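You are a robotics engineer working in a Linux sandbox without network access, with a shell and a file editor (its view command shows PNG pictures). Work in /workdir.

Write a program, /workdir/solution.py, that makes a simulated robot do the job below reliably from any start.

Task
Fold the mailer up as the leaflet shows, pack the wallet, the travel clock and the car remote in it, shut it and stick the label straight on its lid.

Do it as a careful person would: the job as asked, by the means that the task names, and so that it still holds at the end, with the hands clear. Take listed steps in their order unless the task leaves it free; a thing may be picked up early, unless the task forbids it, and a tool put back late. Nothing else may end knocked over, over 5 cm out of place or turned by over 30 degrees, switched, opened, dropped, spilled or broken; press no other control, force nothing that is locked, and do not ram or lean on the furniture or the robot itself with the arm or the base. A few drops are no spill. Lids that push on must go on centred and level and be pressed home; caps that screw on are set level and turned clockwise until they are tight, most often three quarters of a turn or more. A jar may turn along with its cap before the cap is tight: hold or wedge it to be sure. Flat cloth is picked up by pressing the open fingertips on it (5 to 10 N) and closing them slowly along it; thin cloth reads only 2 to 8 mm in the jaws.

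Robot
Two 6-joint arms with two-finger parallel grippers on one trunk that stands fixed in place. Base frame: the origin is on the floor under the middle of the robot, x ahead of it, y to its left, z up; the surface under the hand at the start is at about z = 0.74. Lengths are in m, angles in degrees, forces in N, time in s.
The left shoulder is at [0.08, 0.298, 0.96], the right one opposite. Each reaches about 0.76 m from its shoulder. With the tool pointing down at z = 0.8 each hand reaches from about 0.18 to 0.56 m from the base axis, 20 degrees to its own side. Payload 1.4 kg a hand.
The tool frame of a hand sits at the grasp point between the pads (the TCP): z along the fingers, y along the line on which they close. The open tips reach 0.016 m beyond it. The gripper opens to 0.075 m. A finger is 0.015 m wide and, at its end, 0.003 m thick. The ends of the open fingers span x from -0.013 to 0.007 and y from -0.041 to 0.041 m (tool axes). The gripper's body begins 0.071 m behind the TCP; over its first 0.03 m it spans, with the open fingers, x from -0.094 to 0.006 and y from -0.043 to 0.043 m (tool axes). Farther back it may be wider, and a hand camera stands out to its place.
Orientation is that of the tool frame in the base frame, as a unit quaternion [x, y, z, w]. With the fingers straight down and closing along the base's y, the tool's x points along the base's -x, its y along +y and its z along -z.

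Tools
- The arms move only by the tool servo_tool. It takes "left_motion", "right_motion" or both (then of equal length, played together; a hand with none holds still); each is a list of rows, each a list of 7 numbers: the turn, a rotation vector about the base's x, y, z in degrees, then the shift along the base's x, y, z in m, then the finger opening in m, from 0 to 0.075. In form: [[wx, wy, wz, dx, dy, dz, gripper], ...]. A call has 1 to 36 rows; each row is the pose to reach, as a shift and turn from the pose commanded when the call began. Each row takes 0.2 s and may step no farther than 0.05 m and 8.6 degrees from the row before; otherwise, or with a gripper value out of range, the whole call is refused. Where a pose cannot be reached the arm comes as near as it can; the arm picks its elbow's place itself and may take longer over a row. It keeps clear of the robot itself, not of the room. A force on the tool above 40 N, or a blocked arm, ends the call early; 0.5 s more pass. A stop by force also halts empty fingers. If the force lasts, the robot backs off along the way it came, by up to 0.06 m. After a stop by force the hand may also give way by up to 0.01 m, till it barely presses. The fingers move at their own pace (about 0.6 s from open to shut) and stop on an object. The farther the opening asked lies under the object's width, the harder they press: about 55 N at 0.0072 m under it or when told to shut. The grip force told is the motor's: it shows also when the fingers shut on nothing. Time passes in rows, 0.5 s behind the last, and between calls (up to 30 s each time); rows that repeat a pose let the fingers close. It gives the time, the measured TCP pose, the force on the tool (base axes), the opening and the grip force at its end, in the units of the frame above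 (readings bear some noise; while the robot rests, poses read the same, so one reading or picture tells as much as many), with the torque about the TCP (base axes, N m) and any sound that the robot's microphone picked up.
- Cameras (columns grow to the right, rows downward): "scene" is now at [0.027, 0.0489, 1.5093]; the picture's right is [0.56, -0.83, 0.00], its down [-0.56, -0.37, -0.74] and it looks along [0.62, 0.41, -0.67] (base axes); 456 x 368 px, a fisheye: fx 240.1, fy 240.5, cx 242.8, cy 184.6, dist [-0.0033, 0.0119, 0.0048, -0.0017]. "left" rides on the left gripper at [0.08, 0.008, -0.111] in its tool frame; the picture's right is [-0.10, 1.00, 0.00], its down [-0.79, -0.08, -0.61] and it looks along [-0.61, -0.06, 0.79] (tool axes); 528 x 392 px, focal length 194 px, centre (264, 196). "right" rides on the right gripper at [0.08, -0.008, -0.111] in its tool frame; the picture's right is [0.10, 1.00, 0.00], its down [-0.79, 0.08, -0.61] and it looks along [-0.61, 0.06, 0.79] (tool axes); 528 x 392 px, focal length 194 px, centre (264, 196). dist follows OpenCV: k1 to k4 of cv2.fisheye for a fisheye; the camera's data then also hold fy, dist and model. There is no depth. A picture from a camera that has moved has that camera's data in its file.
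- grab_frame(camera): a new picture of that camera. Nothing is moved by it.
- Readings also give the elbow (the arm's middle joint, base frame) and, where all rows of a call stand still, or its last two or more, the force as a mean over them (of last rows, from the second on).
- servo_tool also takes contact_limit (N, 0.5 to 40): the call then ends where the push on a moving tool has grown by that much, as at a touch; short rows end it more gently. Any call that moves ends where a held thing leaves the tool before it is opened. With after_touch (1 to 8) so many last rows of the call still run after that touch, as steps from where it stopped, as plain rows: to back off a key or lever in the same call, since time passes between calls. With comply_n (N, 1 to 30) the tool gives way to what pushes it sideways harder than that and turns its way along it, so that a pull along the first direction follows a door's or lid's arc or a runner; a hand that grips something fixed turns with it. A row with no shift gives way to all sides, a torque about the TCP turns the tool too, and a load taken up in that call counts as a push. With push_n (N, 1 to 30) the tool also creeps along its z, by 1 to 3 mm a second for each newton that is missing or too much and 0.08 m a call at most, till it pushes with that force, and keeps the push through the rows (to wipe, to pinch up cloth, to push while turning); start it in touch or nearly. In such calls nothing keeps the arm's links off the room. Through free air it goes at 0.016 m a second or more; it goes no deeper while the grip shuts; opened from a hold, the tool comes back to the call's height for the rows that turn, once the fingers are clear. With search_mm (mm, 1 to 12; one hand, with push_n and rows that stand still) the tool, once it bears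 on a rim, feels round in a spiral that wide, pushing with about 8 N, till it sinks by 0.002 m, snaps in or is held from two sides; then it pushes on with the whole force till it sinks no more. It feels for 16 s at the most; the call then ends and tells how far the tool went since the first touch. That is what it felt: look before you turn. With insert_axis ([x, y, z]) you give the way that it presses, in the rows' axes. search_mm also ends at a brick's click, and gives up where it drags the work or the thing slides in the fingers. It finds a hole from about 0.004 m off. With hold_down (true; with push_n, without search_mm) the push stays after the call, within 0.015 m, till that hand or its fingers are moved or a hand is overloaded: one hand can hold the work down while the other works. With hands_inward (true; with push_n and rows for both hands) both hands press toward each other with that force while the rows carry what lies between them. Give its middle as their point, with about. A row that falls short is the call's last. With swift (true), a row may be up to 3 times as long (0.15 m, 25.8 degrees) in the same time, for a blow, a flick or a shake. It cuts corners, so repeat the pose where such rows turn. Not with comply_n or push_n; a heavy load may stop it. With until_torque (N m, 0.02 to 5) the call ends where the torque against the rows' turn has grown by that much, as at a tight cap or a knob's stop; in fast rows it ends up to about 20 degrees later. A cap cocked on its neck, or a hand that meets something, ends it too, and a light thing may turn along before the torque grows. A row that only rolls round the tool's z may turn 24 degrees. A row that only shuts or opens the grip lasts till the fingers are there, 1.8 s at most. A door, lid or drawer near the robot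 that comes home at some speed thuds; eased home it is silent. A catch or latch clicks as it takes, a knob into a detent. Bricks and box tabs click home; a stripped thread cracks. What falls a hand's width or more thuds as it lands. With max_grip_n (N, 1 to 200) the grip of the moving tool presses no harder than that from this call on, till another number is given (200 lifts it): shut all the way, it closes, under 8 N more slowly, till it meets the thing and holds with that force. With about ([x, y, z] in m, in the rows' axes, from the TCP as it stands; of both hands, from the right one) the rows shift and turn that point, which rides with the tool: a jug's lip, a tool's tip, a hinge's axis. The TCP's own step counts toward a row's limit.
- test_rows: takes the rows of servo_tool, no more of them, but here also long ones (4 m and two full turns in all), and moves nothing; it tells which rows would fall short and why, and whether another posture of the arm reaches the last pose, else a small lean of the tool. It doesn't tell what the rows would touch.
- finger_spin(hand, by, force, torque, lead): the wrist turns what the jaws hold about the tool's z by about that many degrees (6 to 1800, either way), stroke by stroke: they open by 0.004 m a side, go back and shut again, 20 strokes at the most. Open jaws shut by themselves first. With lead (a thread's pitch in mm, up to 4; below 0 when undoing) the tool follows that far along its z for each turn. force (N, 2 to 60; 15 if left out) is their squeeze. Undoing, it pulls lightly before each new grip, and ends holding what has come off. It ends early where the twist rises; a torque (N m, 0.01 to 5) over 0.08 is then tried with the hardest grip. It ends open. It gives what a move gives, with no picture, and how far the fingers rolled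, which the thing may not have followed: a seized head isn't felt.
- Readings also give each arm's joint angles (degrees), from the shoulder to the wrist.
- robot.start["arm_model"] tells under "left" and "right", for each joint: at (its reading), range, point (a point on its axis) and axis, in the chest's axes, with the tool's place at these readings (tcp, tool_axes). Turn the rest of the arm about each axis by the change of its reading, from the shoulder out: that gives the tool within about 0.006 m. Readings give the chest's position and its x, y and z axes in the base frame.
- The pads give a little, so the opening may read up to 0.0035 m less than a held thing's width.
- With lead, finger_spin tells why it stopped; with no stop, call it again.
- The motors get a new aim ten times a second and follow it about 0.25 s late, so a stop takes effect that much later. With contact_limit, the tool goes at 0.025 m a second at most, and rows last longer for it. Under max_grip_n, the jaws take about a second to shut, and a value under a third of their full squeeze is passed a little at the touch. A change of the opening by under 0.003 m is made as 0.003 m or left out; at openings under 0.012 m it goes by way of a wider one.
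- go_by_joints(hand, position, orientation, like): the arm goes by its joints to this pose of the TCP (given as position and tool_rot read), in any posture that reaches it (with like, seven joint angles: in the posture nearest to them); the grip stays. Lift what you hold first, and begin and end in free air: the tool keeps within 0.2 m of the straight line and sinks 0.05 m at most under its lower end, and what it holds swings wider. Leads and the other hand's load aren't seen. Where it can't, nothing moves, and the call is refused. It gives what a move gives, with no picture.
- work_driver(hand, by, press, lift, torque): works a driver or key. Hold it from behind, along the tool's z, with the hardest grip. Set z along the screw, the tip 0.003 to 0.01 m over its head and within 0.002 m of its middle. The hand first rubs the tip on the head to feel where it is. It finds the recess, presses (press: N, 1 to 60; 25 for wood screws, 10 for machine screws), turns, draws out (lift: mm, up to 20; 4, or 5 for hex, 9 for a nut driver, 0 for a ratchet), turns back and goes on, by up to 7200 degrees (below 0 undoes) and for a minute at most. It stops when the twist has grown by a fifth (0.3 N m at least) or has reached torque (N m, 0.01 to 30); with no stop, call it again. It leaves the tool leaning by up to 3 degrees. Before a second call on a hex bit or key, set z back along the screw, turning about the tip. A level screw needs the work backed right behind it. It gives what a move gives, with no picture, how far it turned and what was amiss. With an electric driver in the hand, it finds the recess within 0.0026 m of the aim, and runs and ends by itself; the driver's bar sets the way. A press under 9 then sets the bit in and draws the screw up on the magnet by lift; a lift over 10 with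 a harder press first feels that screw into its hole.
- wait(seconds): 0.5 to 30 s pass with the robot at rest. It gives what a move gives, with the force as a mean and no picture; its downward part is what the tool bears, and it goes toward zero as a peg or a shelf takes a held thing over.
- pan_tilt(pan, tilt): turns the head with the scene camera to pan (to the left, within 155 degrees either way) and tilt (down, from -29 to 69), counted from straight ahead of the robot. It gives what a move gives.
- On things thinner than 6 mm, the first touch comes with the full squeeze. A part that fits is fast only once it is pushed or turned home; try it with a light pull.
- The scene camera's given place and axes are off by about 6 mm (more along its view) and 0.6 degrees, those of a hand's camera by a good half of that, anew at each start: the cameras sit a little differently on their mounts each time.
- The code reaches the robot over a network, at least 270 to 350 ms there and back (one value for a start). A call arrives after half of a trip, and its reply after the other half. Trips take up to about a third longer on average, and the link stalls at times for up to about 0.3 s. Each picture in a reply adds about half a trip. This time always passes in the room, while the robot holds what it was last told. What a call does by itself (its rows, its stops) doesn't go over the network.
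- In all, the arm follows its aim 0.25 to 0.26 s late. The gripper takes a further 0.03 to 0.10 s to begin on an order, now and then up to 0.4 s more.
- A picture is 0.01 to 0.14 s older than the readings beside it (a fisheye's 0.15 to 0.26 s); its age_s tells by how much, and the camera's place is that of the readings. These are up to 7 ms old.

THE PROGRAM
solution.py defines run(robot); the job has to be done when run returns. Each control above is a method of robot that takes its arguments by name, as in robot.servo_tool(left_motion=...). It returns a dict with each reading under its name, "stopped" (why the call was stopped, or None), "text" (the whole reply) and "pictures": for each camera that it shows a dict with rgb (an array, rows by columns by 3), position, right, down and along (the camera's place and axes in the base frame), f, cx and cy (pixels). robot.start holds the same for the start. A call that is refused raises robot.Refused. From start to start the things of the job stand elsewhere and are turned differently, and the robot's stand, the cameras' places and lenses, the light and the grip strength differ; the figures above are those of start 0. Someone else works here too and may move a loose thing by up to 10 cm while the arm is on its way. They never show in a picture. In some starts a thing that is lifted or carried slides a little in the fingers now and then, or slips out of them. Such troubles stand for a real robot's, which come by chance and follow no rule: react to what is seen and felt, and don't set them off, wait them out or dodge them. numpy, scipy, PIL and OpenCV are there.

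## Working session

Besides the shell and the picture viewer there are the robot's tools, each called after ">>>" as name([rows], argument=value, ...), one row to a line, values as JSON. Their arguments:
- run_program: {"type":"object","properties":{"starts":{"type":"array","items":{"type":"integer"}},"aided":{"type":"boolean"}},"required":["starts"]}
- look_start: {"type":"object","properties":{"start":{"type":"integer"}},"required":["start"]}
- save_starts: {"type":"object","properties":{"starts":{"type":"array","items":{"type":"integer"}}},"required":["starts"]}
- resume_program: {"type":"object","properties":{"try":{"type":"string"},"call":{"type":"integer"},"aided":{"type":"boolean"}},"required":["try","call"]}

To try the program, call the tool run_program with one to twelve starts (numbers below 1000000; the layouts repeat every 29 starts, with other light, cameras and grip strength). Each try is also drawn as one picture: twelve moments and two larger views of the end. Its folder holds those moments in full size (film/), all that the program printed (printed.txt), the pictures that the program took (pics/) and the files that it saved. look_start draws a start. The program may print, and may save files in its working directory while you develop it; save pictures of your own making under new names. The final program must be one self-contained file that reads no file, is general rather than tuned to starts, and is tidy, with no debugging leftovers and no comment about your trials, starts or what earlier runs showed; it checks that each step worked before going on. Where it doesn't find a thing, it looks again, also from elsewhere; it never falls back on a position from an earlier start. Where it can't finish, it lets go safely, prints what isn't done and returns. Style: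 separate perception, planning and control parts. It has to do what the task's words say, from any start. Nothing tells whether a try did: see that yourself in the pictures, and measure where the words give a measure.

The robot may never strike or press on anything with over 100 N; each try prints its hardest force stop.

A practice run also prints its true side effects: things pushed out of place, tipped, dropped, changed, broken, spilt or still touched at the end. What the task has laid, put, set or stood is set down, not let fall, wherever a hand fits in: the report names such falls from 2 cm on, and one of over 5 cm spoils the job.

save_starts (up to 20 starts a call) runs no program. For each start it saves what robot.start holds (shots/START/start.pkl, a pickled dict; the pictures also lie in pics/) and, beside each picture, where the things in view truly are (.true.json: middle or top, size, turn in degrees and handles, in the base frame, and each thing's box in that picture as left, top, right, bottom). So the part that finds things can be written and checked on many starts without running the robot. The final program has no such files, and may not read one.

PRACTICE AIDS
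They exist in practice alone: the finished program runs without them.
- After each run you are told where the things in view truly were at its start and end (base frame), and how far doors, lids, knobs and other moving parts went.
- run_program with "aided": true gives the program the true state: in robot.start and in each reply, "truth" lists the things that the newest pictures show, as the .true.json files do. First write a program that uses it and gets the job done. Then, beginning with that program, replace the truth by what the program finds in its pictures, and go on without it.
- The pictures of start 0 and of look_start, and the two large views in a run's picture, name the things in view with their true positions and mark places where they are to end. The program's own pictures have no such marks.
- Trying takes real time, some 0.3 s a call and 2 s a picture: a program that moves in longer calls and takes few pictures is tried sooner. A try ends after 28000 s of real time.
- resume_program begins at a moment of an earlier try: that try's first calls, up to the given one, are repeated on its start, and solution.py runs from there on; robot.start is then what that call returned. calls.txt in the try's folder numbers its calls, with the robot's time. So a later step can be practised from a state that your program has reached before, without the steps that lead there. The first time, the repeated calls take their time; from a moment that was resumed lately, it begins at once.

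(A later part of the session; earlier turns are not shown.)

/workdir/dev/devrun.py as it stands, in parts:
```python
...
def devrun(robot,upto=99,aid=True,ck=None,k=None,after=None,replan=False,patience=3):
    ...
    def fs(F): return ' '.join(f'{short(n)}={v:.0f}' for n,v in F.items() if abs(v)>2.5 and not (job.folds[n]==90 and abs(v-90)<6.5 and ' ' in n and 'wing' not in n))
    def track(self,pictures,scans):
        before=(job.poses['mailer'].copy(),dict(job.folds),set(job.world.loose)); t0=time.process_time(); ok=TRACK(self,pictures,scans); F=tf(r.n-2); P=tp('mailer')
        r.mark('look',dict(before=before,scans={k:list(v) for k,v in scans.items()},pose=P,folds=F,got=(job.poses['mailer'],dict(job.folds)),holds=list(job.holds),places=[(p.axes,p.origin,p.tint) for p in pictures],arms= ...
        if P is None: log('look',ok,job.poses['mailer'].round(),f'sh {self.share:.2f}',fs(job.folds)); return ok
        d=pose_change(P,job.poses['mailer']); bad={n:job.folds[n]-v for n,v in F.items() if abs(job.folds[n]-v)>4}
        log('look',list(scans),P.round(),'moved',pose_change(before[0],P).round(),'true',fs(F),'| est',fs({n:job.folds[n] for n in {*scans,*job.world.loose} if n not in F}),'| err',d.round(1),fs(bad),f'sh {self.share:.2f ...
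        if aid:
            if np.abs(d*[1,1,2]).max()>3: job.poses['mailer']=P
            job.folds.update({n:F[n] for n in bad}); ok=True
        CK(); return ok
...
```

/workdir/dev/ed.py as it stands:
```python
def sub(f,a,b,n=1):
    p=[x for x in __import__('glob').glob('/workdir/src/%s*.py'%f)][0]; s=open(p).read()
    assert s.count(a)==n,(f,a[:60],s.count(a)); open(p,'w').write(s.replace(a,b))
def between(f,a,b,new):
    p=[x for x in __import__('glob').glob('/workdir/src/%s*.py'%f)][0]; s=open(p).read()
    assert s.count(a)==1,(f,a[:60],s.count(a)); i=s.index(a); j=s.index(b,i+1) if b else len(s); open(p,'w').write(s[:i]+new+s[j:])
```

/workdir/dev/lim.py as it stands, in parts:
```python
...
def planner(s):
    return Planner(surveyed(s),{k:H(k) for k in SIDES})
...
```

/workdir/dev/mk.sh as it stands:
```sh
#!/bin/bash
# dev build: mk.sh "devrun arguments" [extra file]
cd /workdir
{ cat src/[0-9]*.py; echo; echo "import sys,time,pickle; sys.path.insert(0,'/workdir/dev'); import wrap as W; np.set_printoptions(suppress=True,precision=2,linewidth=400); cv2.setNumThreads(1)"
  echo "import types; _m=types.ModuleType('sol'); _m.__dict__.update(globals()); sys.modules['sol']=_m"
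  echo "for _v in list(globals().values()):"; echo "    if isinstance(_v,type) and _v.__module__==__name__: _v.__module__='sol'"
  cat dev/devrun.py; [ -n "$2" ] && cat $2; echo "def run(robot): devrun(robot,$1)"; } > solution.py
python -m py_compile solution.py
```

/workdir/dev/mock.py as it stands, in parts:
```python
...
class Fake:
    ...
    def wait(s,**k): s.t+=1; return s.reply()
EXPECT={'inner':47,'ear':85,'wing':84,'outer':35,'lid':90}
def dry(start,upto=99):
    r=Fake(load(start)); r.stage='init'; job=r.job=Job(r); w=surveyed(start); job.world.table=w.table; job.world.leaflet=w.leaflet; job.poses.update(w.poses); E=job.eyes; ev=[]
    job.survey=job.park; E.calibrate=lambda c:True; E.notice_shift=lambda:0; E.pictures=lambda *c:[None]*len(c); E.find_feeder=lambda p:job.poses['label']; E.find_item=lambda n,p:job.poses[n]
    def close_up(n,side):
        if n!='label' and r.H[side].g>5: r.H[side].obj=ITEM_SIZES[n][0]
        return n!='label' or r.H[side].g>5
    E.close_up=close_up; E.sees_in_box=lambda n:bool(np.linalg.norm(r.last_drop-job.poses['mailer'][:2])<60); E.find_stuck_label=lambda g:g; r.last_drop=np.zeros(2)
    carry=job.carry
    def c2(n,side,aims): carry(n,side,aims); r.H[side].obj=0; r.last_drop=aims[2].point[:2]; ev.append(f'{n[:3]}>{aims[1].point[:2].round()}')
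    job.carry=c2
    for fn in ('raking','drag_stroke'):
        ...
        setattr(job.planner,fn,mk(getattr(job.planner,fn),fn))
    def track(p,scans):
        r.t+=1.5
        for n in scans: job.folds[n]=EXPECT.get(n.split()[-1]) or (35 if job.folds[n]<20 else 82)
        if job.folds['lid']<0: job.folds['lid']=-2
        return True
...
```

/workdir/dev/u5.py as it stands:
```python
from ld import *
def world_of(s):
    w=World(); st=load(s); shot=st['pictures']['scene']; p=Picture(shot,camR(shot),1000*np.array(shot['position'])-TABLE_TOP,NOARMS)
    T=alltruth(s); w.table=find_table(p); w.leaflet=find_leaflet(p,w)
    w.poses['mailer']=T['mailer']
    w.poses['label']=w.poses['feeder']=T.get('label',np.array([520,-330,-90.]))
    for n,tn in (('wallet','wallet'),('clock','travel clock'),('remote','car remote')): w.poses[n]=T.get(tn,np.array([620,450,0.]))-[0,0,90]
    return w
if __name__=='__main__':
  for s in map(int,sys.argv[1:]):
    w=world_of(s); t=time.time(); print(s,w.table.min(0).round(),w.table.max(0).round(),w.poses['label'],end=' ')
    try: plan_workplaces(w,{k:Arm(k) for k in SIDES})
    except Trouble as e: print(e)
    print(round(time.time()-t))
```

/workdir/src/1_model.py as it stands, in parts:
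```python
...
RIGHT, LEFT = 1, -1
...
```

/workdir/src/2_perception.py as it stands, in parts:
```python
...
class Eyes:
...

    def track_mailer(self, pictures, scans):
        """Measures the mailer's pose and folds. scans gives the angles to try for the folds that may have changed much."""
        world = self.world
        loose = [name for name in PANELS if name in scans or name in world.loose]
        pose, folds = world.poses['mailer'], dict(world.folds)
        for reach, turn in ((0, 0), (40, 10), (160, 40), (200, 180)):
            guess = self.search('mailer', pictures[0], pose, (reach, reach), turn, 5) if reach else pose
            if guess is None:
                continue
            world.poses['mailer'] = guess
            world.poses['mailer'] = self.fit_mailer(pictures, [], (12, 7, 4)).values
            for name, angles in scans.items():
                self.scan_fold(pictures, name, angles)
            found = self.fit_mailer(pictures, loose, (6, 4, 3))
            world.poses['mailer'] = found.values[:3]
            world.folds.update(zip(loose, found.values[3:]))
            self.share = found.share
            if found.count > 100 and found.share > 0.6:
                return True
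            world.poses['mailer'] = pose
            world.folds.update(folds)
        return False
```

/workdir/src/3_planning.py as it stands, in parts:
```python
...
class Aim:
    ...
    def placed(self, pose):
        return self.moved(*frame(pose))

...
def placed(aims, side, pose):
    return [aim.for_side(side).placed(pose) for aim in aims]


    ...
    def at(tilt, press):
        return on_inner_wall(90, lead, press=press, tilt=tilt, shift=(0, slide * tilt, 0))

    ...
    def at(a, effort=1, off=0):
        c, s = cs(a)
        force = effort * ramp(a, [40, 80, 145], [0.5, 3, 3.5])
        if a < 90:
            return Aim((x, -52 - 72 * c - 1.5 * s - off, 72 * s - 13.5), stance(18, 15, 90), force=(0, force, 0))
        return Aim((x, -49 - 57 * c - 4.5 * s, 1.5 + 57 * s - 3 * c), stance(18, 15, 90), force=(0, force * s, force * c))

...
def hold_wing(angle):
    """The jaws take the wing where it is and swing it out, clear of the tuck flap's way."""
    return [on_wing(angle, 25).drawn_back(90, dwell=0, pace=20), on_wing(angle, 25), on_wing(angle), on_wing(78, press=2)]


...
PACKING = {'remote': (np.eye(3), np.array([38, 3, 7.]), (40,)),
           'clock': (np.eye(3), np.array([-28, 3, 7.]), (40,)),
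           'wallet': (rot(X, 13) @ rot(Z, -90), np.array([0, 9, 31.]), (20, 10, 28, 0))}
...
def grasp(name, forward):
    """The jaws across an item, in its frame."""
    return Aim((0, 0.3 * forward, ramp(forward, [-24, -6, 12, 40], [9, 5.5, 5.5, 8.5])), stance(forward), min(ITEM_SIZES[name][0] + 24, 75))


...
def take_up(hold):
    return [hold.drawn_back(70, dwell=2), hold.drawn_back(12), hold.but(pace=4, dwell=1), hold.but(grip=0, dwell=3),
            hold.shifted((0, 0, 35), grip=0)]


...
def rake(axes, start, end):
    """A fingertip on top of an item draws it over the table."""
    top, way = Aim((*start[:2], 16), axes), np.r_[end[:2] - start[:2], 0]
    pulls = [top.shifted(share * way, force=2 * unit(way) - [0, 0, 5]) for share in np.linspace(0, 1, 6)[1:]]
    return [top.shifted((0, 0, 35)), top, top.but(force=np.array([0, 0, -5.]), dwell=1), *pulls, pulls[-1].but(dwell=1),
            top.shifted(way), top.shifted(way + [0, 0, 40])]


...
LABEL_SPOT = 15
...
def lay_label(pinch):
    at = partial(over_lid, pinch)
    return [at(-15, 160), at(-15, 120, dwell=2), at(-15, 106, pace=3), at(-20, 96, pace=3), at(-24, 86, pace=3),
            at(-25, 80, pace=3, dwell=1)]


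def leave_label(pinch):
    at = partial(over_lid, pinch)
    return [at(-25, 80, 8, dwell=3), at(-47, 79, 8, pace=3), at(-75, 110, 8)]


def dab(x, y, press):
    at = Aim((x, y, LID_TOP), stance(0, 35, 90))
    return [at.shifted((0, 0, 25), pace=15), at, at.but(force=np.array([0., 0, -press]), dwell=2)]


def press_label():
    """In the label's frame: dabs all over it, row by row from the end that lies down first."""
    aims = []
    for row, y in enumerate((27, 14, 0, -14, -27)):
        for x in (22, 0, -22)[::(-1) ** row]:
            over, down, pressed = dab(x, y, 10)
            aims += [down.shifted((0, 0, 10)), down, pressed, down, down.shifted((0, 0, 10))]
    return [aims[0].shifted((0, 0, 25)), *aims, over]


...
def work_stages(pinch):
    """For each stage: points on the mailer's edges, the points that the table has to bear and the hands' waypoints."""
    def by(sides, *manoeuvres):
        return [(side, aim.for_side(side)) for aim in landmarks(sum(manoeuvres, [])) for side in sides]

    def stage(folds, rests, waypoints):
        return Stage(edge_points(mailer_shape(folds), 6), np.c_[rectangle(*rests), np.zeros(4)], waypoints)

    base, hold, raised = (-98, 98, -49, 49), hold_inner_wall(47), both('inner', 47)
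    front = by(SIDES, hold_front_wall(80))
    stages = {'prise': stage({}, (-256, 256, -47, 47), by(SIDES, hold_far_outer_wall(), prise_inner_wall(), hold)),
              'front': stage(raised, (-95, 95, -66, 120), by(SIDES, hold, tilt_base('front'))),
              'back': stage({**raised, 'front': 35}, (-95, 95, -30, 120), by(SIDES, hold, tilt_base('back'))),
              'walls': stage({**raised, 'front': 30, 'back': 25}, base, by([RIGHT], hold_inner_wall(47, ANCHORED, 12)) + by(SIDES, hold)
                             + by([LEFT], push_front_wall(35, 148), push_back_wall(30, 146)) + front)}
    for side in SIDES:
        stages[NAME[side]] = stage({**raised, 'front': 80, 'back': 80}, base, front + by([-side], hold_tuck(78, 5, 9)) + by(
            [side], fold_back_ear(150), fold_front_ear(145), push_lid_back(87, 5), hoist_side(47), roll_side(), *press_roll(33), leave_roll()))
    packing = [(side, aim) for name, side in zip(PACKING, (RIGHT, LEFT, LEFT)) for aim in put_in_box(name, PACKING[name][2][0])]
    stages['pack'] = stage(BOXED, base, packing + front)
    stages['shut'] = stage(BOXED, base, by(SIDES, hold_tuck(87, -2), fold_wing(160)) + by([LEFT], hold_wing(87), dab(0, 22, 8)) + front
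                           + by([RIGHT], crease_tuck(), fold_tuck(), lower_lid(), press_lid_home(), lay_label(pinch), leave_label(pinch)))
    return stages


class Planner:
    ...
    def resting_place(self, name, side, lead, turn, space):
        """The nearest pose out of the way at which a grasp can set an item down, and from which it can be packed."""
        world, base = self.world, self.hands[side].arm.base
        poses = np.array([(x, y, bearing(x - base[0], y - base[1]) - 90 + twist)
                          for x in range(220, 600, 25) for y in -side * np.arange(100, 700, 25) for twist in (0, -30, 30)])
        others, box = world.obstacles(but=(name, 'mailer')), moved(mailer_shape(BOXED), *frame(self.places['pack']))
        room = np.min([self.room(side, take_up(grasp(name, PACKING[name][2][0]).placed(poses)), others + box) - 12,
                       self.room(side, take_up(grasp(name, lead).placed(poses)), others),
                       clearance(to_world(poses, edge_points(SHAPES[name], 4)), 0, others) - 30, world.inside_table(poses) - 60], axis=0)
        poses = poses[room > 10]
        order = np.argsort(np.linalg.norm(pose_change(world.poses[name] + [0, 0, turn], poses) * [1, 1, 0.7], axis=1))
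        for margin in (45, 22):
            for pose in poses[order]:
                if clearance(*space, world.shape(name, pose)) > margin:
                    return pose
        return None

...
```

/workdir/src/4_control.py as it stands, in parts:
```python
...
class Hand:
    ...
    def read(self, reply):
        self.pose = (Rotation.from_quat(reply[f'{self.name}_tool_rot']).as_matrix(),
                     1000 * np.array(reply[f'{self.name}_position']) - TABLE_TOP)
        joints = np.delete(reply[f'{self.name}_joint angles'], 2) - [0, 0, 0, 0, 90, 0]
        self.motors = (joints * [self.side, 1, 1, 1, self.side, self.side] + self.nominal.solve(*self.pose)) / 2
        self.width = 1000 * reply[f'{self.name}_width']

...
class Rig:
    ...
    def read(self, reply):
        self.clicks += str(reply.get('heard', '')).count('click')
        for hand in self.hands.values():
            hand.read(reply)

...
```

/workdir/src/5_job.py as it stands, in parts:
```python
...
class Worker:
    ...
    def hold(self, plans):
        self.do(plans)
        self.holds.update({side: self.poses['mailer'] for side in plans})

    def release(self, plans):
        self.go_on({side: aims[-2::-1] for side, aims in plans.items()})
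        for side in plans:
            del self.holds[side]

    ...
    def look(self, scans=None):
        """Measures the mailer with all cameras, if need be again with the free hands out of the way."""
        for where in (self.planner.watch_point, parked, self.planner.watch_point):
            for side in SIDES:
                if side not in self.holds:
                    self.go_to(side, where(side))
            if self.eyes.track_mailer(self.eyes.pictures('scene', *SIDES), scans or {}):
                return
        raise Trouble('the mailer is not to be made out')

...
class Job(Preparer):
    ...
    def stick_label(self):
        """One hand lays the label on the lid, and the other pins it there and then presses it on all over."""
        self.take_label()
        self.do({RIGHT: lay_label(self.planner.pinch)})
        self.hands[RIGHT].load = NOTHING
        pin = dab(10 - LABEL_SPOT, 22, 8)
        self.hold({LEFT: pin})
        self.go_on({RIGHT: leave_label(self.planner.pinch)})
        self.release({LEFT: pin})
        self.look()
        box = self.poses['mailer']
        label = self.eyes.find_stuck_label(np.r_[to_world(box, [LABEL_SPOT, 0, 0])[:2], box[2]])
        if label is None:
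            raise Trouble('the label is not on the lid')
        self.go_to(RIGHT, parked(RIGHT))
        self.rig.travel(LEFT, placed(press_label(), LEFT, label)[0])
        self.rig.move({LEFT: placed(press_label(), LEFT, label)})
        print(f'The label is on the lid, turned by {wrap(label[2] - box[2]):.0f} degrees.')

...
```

View /workdir/v/a.png

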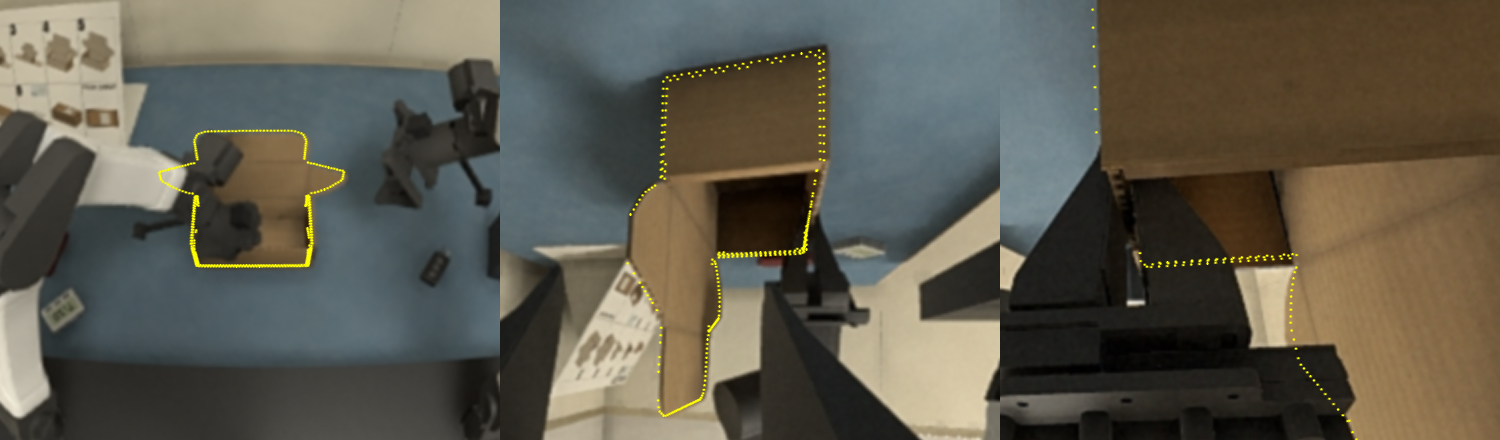

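```bash
cd /workdir; python - <<'E'
exec(open('/workdir/dev/ed.py').read())
sub(2,"def track_mailer(self, pictures, scans):","def track_mailer(self, pictures, scans, least):")
sub(2,"if found.count > 100 and found.share > 0.6:","if found.count > 100 and found.share > least:")
sub(5,"for where in (self.planner.watch_point, parked, self.planner.watch_point):","for where, least in ((self.planner.watch_point, 0.6), (parked, 0.6), (self.planner.watch_point, 0.45)):")
sub(5,"scans or {}):","scans or {}, least):")
sub(3,'''        room = np.min([self.room(side, take_up(grasp(name, PACKING[name][2][0]).placed(poses)), others + box) - 12,
''','''        again = [aim for twist in (-14, 14) for aim in take_up(grasp(name, PACKING[name][2][0]).placed(poses + [0, 0, twist]))]
        room = np.min([self.room(side, again, others + box) - 8,
''')
sub(3,"        poses = poses[room > 10]\n","        poses = poses[(room > 10) & (np.linalg.norm(poses[:, :2] - world.poses[name][:2], axis=1) > 25)]\n")
sub(3,'''    return [at(-15, 160), at(-15, 120, dwell=2), at(-15, 106, pace=3), at(-20, 96, pace=3), at(-24, 86, pace=3),
            at(-25, 80, pace=3, dwell=1)]''','''    return [at(-9, 160), at(-9, 120, dwell=2), at(-9, 106, pace=3), at(-14, 96, pace=3), at(-18, 86, pace=3), at(-19, 80, pace=3, dwell=1)]''')
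sub(3,"[at(-25, 80, 8, dwell=3), at(-47, 79, 8, pace=3), at(-75, 110, 8)]","[at(-19, 80, 8, dwell=3), at(-43, 79, 8, pace=3), at(-70, 110, 8)]")
sub(3,"dab(0, 22, 8)","pin_label()")
sub(3,"def press_label():","def pin_label():\n    return dab(10 - LABEL_SPOT, 26, 8)\n\n\ndef press_label():")
sub(5,'''        pin = dab(10 - LABEL_SPOT, 22, 8)
        self.hold({LEFT: pin})''','''        self.hold({LEFT: pin_label()})''')
sub(5,"self.release({LEFT: pin})","self.release({LEFT: pin_label()})")
sub(3,"by([LEFT], hold_wing(87), pin_label())","by([LEFT], hold_wing(87), pin_label())")
s=open('/workdir/dev/devrun.py').read()
s=s.replace("def track(self,pictures,scans):","def track(self,pictures,scans,least):").replace("TRACK(self,pictures,scans)","TRACK(self,pictures,scans,least)")
open('/workdir/dev/devrun.py','w').write(s)
s=open('/workdir/dev/mock.py').read()
s=s.replace("def track(p,scans):","def track(p,scans,least):")
s=s.replace("E.find_item=lambda n,p:job.poses[n]","rng=np.random.default_rng(start); E.find_item=lambda n,p:job.poses[n]+rng.uniform(-1,1,3)*[4,4,10]*NOISE").replace("EXPECT={","NOISE=float(os.environ.get('NOISE',0))\nEXPECT={")
open('/workdir/dev/mock.py','w').write(s)
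E
cd dev; (NOISE=1 python mock.py 0 2 4 6 8 10 12 14 16 18 20 22 24 26 28 > m1.txt 2>&1 & NOISE=1 python mock.py 1 3 5 7 9 11 13 15 17 19 21 23 25 27 > m2.txt 2>&1; wait); cat m1.txt m2.txt | grep -v "label is on" | sed "s/'[a-z ]*:F3l': -\?[0-9]*,\? \?//g; s/'stick the labe:F[567]r': -\?[0-9],\? \?//g; s/'right': (3[89][05], [13]5, -[89][02]), 'left': (3[89][05], 15, -9[08]), 'pack': (425, 35, -90), //; s/ [0-9]*\/[0-9]*//g; s/rem>\[432.  -3.\] clo>\[432.  63.\] wal>\[425.  29.\]/PACK/"
```

```text
0 calls 299 rem>[ 426. -373.] drag drag PACK
    (0, 90) {'prise': (335, 115, -90), 'front': (395, 135, -98), 'back': (395, 135, -98), 'walls': (395, 135, -82), 'right': (365, 115, -82), 'left': (380, 15, -98), 'pack': (425, 35, -90), 'shut': (410, 15, -90)} {}
2 calls 295 drag rem>[ 296. -556.] rem>[432. -23.] clo>[432.  43.] wal>[425.  15.]
    (0, 90) {'walls': (395, -45, -82), 'right': (380, -5, -82), 'left': (380, -65, -98), 'pack': (425, 15, -90), 'shut': (410, 15, -90)} {}
4 calls 281 raki rem>[ 475. -297.] PACK
    (0, 90) {'shut': (410, 15, -90)} {}
6 calls 306 wal>[376. 500.] rem>[ 401. -300.] drag drag drag PACK
    (0, 90) {'right': (380, 75, -82), 'left': (380, 15, -98), 'pack': (425, 35, -90), 'shut': (410, 15, -90)} {}
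8 calls 298 wal>[476. 452.] drag drag drag PACK
    (0, 90) {'shut': (410, 15, -90)} {}
10 calls 299 raki rem>[ 551. -227.] clo>[426. 373.] wal>[576. 275.] drag PACK
    (16, -90) {'shut': (410, -45, -90)} {}
12 calls 308 raki clo>[529. 600.] wal>[401. 551.] raki rem>[ 430. -294.] drag PACK
    (0, 90) {'prise': (395, 35, -98), 'front': (395, 35, -98), 'back': (395, 35, -98), 'walls': (395, 95, -90), 'right': (380, 75, -82), 'left': (380, 15, -98), 'pack': (425, 35, -90), 'shut': (410, 15, -90)} {'lay the blank :F5r': -2, }
14 calls 284 wal>[351. 377.] drag PACK
    (0, 90) {'shut': (410, 15, -90)} {}
16 calls 285 raki rem>[ 454. -300.] drag rem>[432.  -3.] clo>[432.  63.] wal>[424.  27.]
    (0, 90) {'shut': (410, 15, -90)} {}
18 calls 285 drag PACK
    (0, 90) {'prise': (335, 115, -90), 'front': (395, 95, -98), 'back': (395, 95, -98), 'walls': (395, 95, -90), 'right': (380, 115, -82), 'left': (380, 35, -98), 'pack': (425, 35, -90), 'shut': (410, 15, -90)} {}
20 calls 314 raki clo>[557. 498.] rem>[ 401. -325.] drag rem>[432.  -3.] raki clo>[451. 500.] clo>[432.  63.] wal>[425.  29.]
    (0, 90) {'prise': (350, 55, -90), 'front': (395, 115, -98), 'back': (395, 115, -98), 'walls': (395, 95, -90), 'right': (395, -45, -90), 'left': (380, -5, -98), 'pack': (425, 35, -90), 'shut': (410, 15, -90)} {}
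22 calls 278 drag PACK
    (18, -90) {'shut': (410, -45, -90)} {}
24 calls 296 raki clo>[600. 404.] raki rem>[ 475. -297.] drag PACK
    (0, 90) {'shut': (410, 15, -90)} {}
26 calls 289 wal>[373. 480.] rem>[ 401. -300.] drag PACK
    (0, 90) {'shut': (410, 15, -90)} {}
28 calls 290 rem>[ 425. -297.] wal>[578. 321.] drag PACK
    (0, 90) {'shut': (410, 15, -90)} {}
1 calls 309 wal>[349. 379.] clo>[500. 379.] drag rem>[ 398. -250.] rem>[432.  -3.] clo>[522. 377.] clo>[432.  63.] wal>[425.  29.]
    (0, 90) {'shut': (410, 15, -90)} {}
3 calls 293 wal>[391. 401.] drag rem>[432.  -3.] clo>[395. 275.] clo>[432.  63.] wal>[425.  29.]
    (24, -90) {'shut': (410, -5, -90)} {}
5 calls 303 wal>[349. 379.] drag rem>[ 551. -249.] rem>[432.  -3.] clo>[525. 322.] clo>[432.  63.] wal>[425.  29.]
    (24, -90) {'shut': (410, -5, -90)} {}
7 calls 302 rem>[ 401. -351.] drag rem>[432.  -3.] clo>[432.  63.] wal>[268. 518.] wal>[425.  29.]
    (0, 90) {'prise': (335, 95, -90), 'front': (380, 135, -98), 'back': (380, 135, -98), 'walls': (380, 175, -82), 'right': (395, -65, -90), 'left': (380, -25, -98), 'pack': (425, 35, -90), 'shut': (410, 15, -90)} {'raise the long:F0l': 2, 'build the righ:F7r': 1, }
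9 calls 282 rem>[ 551. -227.] drag PACK
    (0, 90) {'shut': (410, 15, -90)} {}
11 calls 296 clo>[401. 376.] rem>[ 601. -199.] drag rem>[432. -23.] clo>[432.  43.] wal>[425.   9.]
    (0, 90) {'prise': (395, 35, -82), 'front': (395, 35, -82), 'back': (380, 35, -82), 'walls': (395, -25, -74), 'right': (380, 55, -82), 'left': (380, -25, -98), 'pack': (425, 15, -90), 'shut': (410, -5, -90)} {}
13 calls 293 raki rem>[ 406. -320.] raki clo>[604. 351.] drag PACK
    (0, 90) {'shut': (410, 15, -90)} {'lay the blank :F5r': -8, }
15 calls 311 wal>[445. 400.] drag rem>[ 365. -370.] rem>[432.  -3.] clo>[346. 478.] clo>[432.  63.] wal>[425.  29.]
    (0, 90) {'prise': (395, 55, -98), 'front': (395, 55, -98), 'back': (395, 55, -98), 'walls': (395, 95, -90), 'right': (380, 75, -82), 'left': (380, 15, -98), 'pack': (425, 35, -90), 'shut': (410, 15, -90)} {}
17 calls 301 wal>[501. 373.] drag rem>[ 401. -325.] PACK
    (0, 90) {'prise': (365, 55, -90), 'front': (395, 75, -98), 'back': (395, 75, -98), 'walls': (380, 135, -74), 'right': (380, 95, -82), 'left': (380, 15, -98), 'pack': (425, 35, -90), 'shut': (410, 15, -90)} {'raise the long:F0l': -8, }
19 calls 270 rem>[ 579. -448.] PACK
    (0, 90) {'prise': (395, 55, -90), 'front': (395, 55, -90), 'back': (395, 55, -90), 'walls': (395, 55, -90), 'right': (380, 75, -82), 'left': (380, 15, -98), 'pack': (425, 35, -90), 'shut': (410, 15, -90)} {'break the long:F0l': 0, 'raise the long:F0l': 2, }
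21 calls 283 rem>[ 425. -297.] drag PACK
    (0, 90) {'shut': (410, 15, -90)} {}
23 calls 289 drag rem>[ 366. -181.] PACK
    (0, 90) {'prise': (365, 95, -90), 'front': (395, 95, -90), 'back': (395, 95, -90), 'walls': (395, 95, -90), 'right': (380, 95, -82), 'left': (380, 15, -98), 'pack': (425, 35, -90), 'shut': (410, 15, -90)} {}
25 calls 291 rem>[ 348. -455.] drag drag PACK
    (0, 90) {'shut': (410, 15, -90)} {}
27 calls 296 raki rem>[ 480. -294.] raki clo>[549. 454.] drag PACK
    (0, 90) {'shut': (410, 15, -90)} {}
```

```bash
cd /workdir; python - <<'E'
exec(open('/workdir/dev/ed.py').read())
sub(3,"for share in np.linspace(0, 1, 6)[1:]]","for share in np.linspace(0, 1, 11)[1:]]")
E
dev/mk.sh "aid=False,patience=6"; cat > dev/res.sh <<'E'
#!/bin/bash
cd /workdir
for d in runs/$1_start*; do echo "--- $d $(tail -1 $d/dev.txt | cut -c1-120)"; grep -E "INTERR|LOST|FAIL|raking|in box.*False" $d/dev.txt | cut -c1-170; grep -E " end | label \[" $d/dev.txt | cut -c1-170; done
E
chmod +x dev/res.sh
```

```text
(no output)
```

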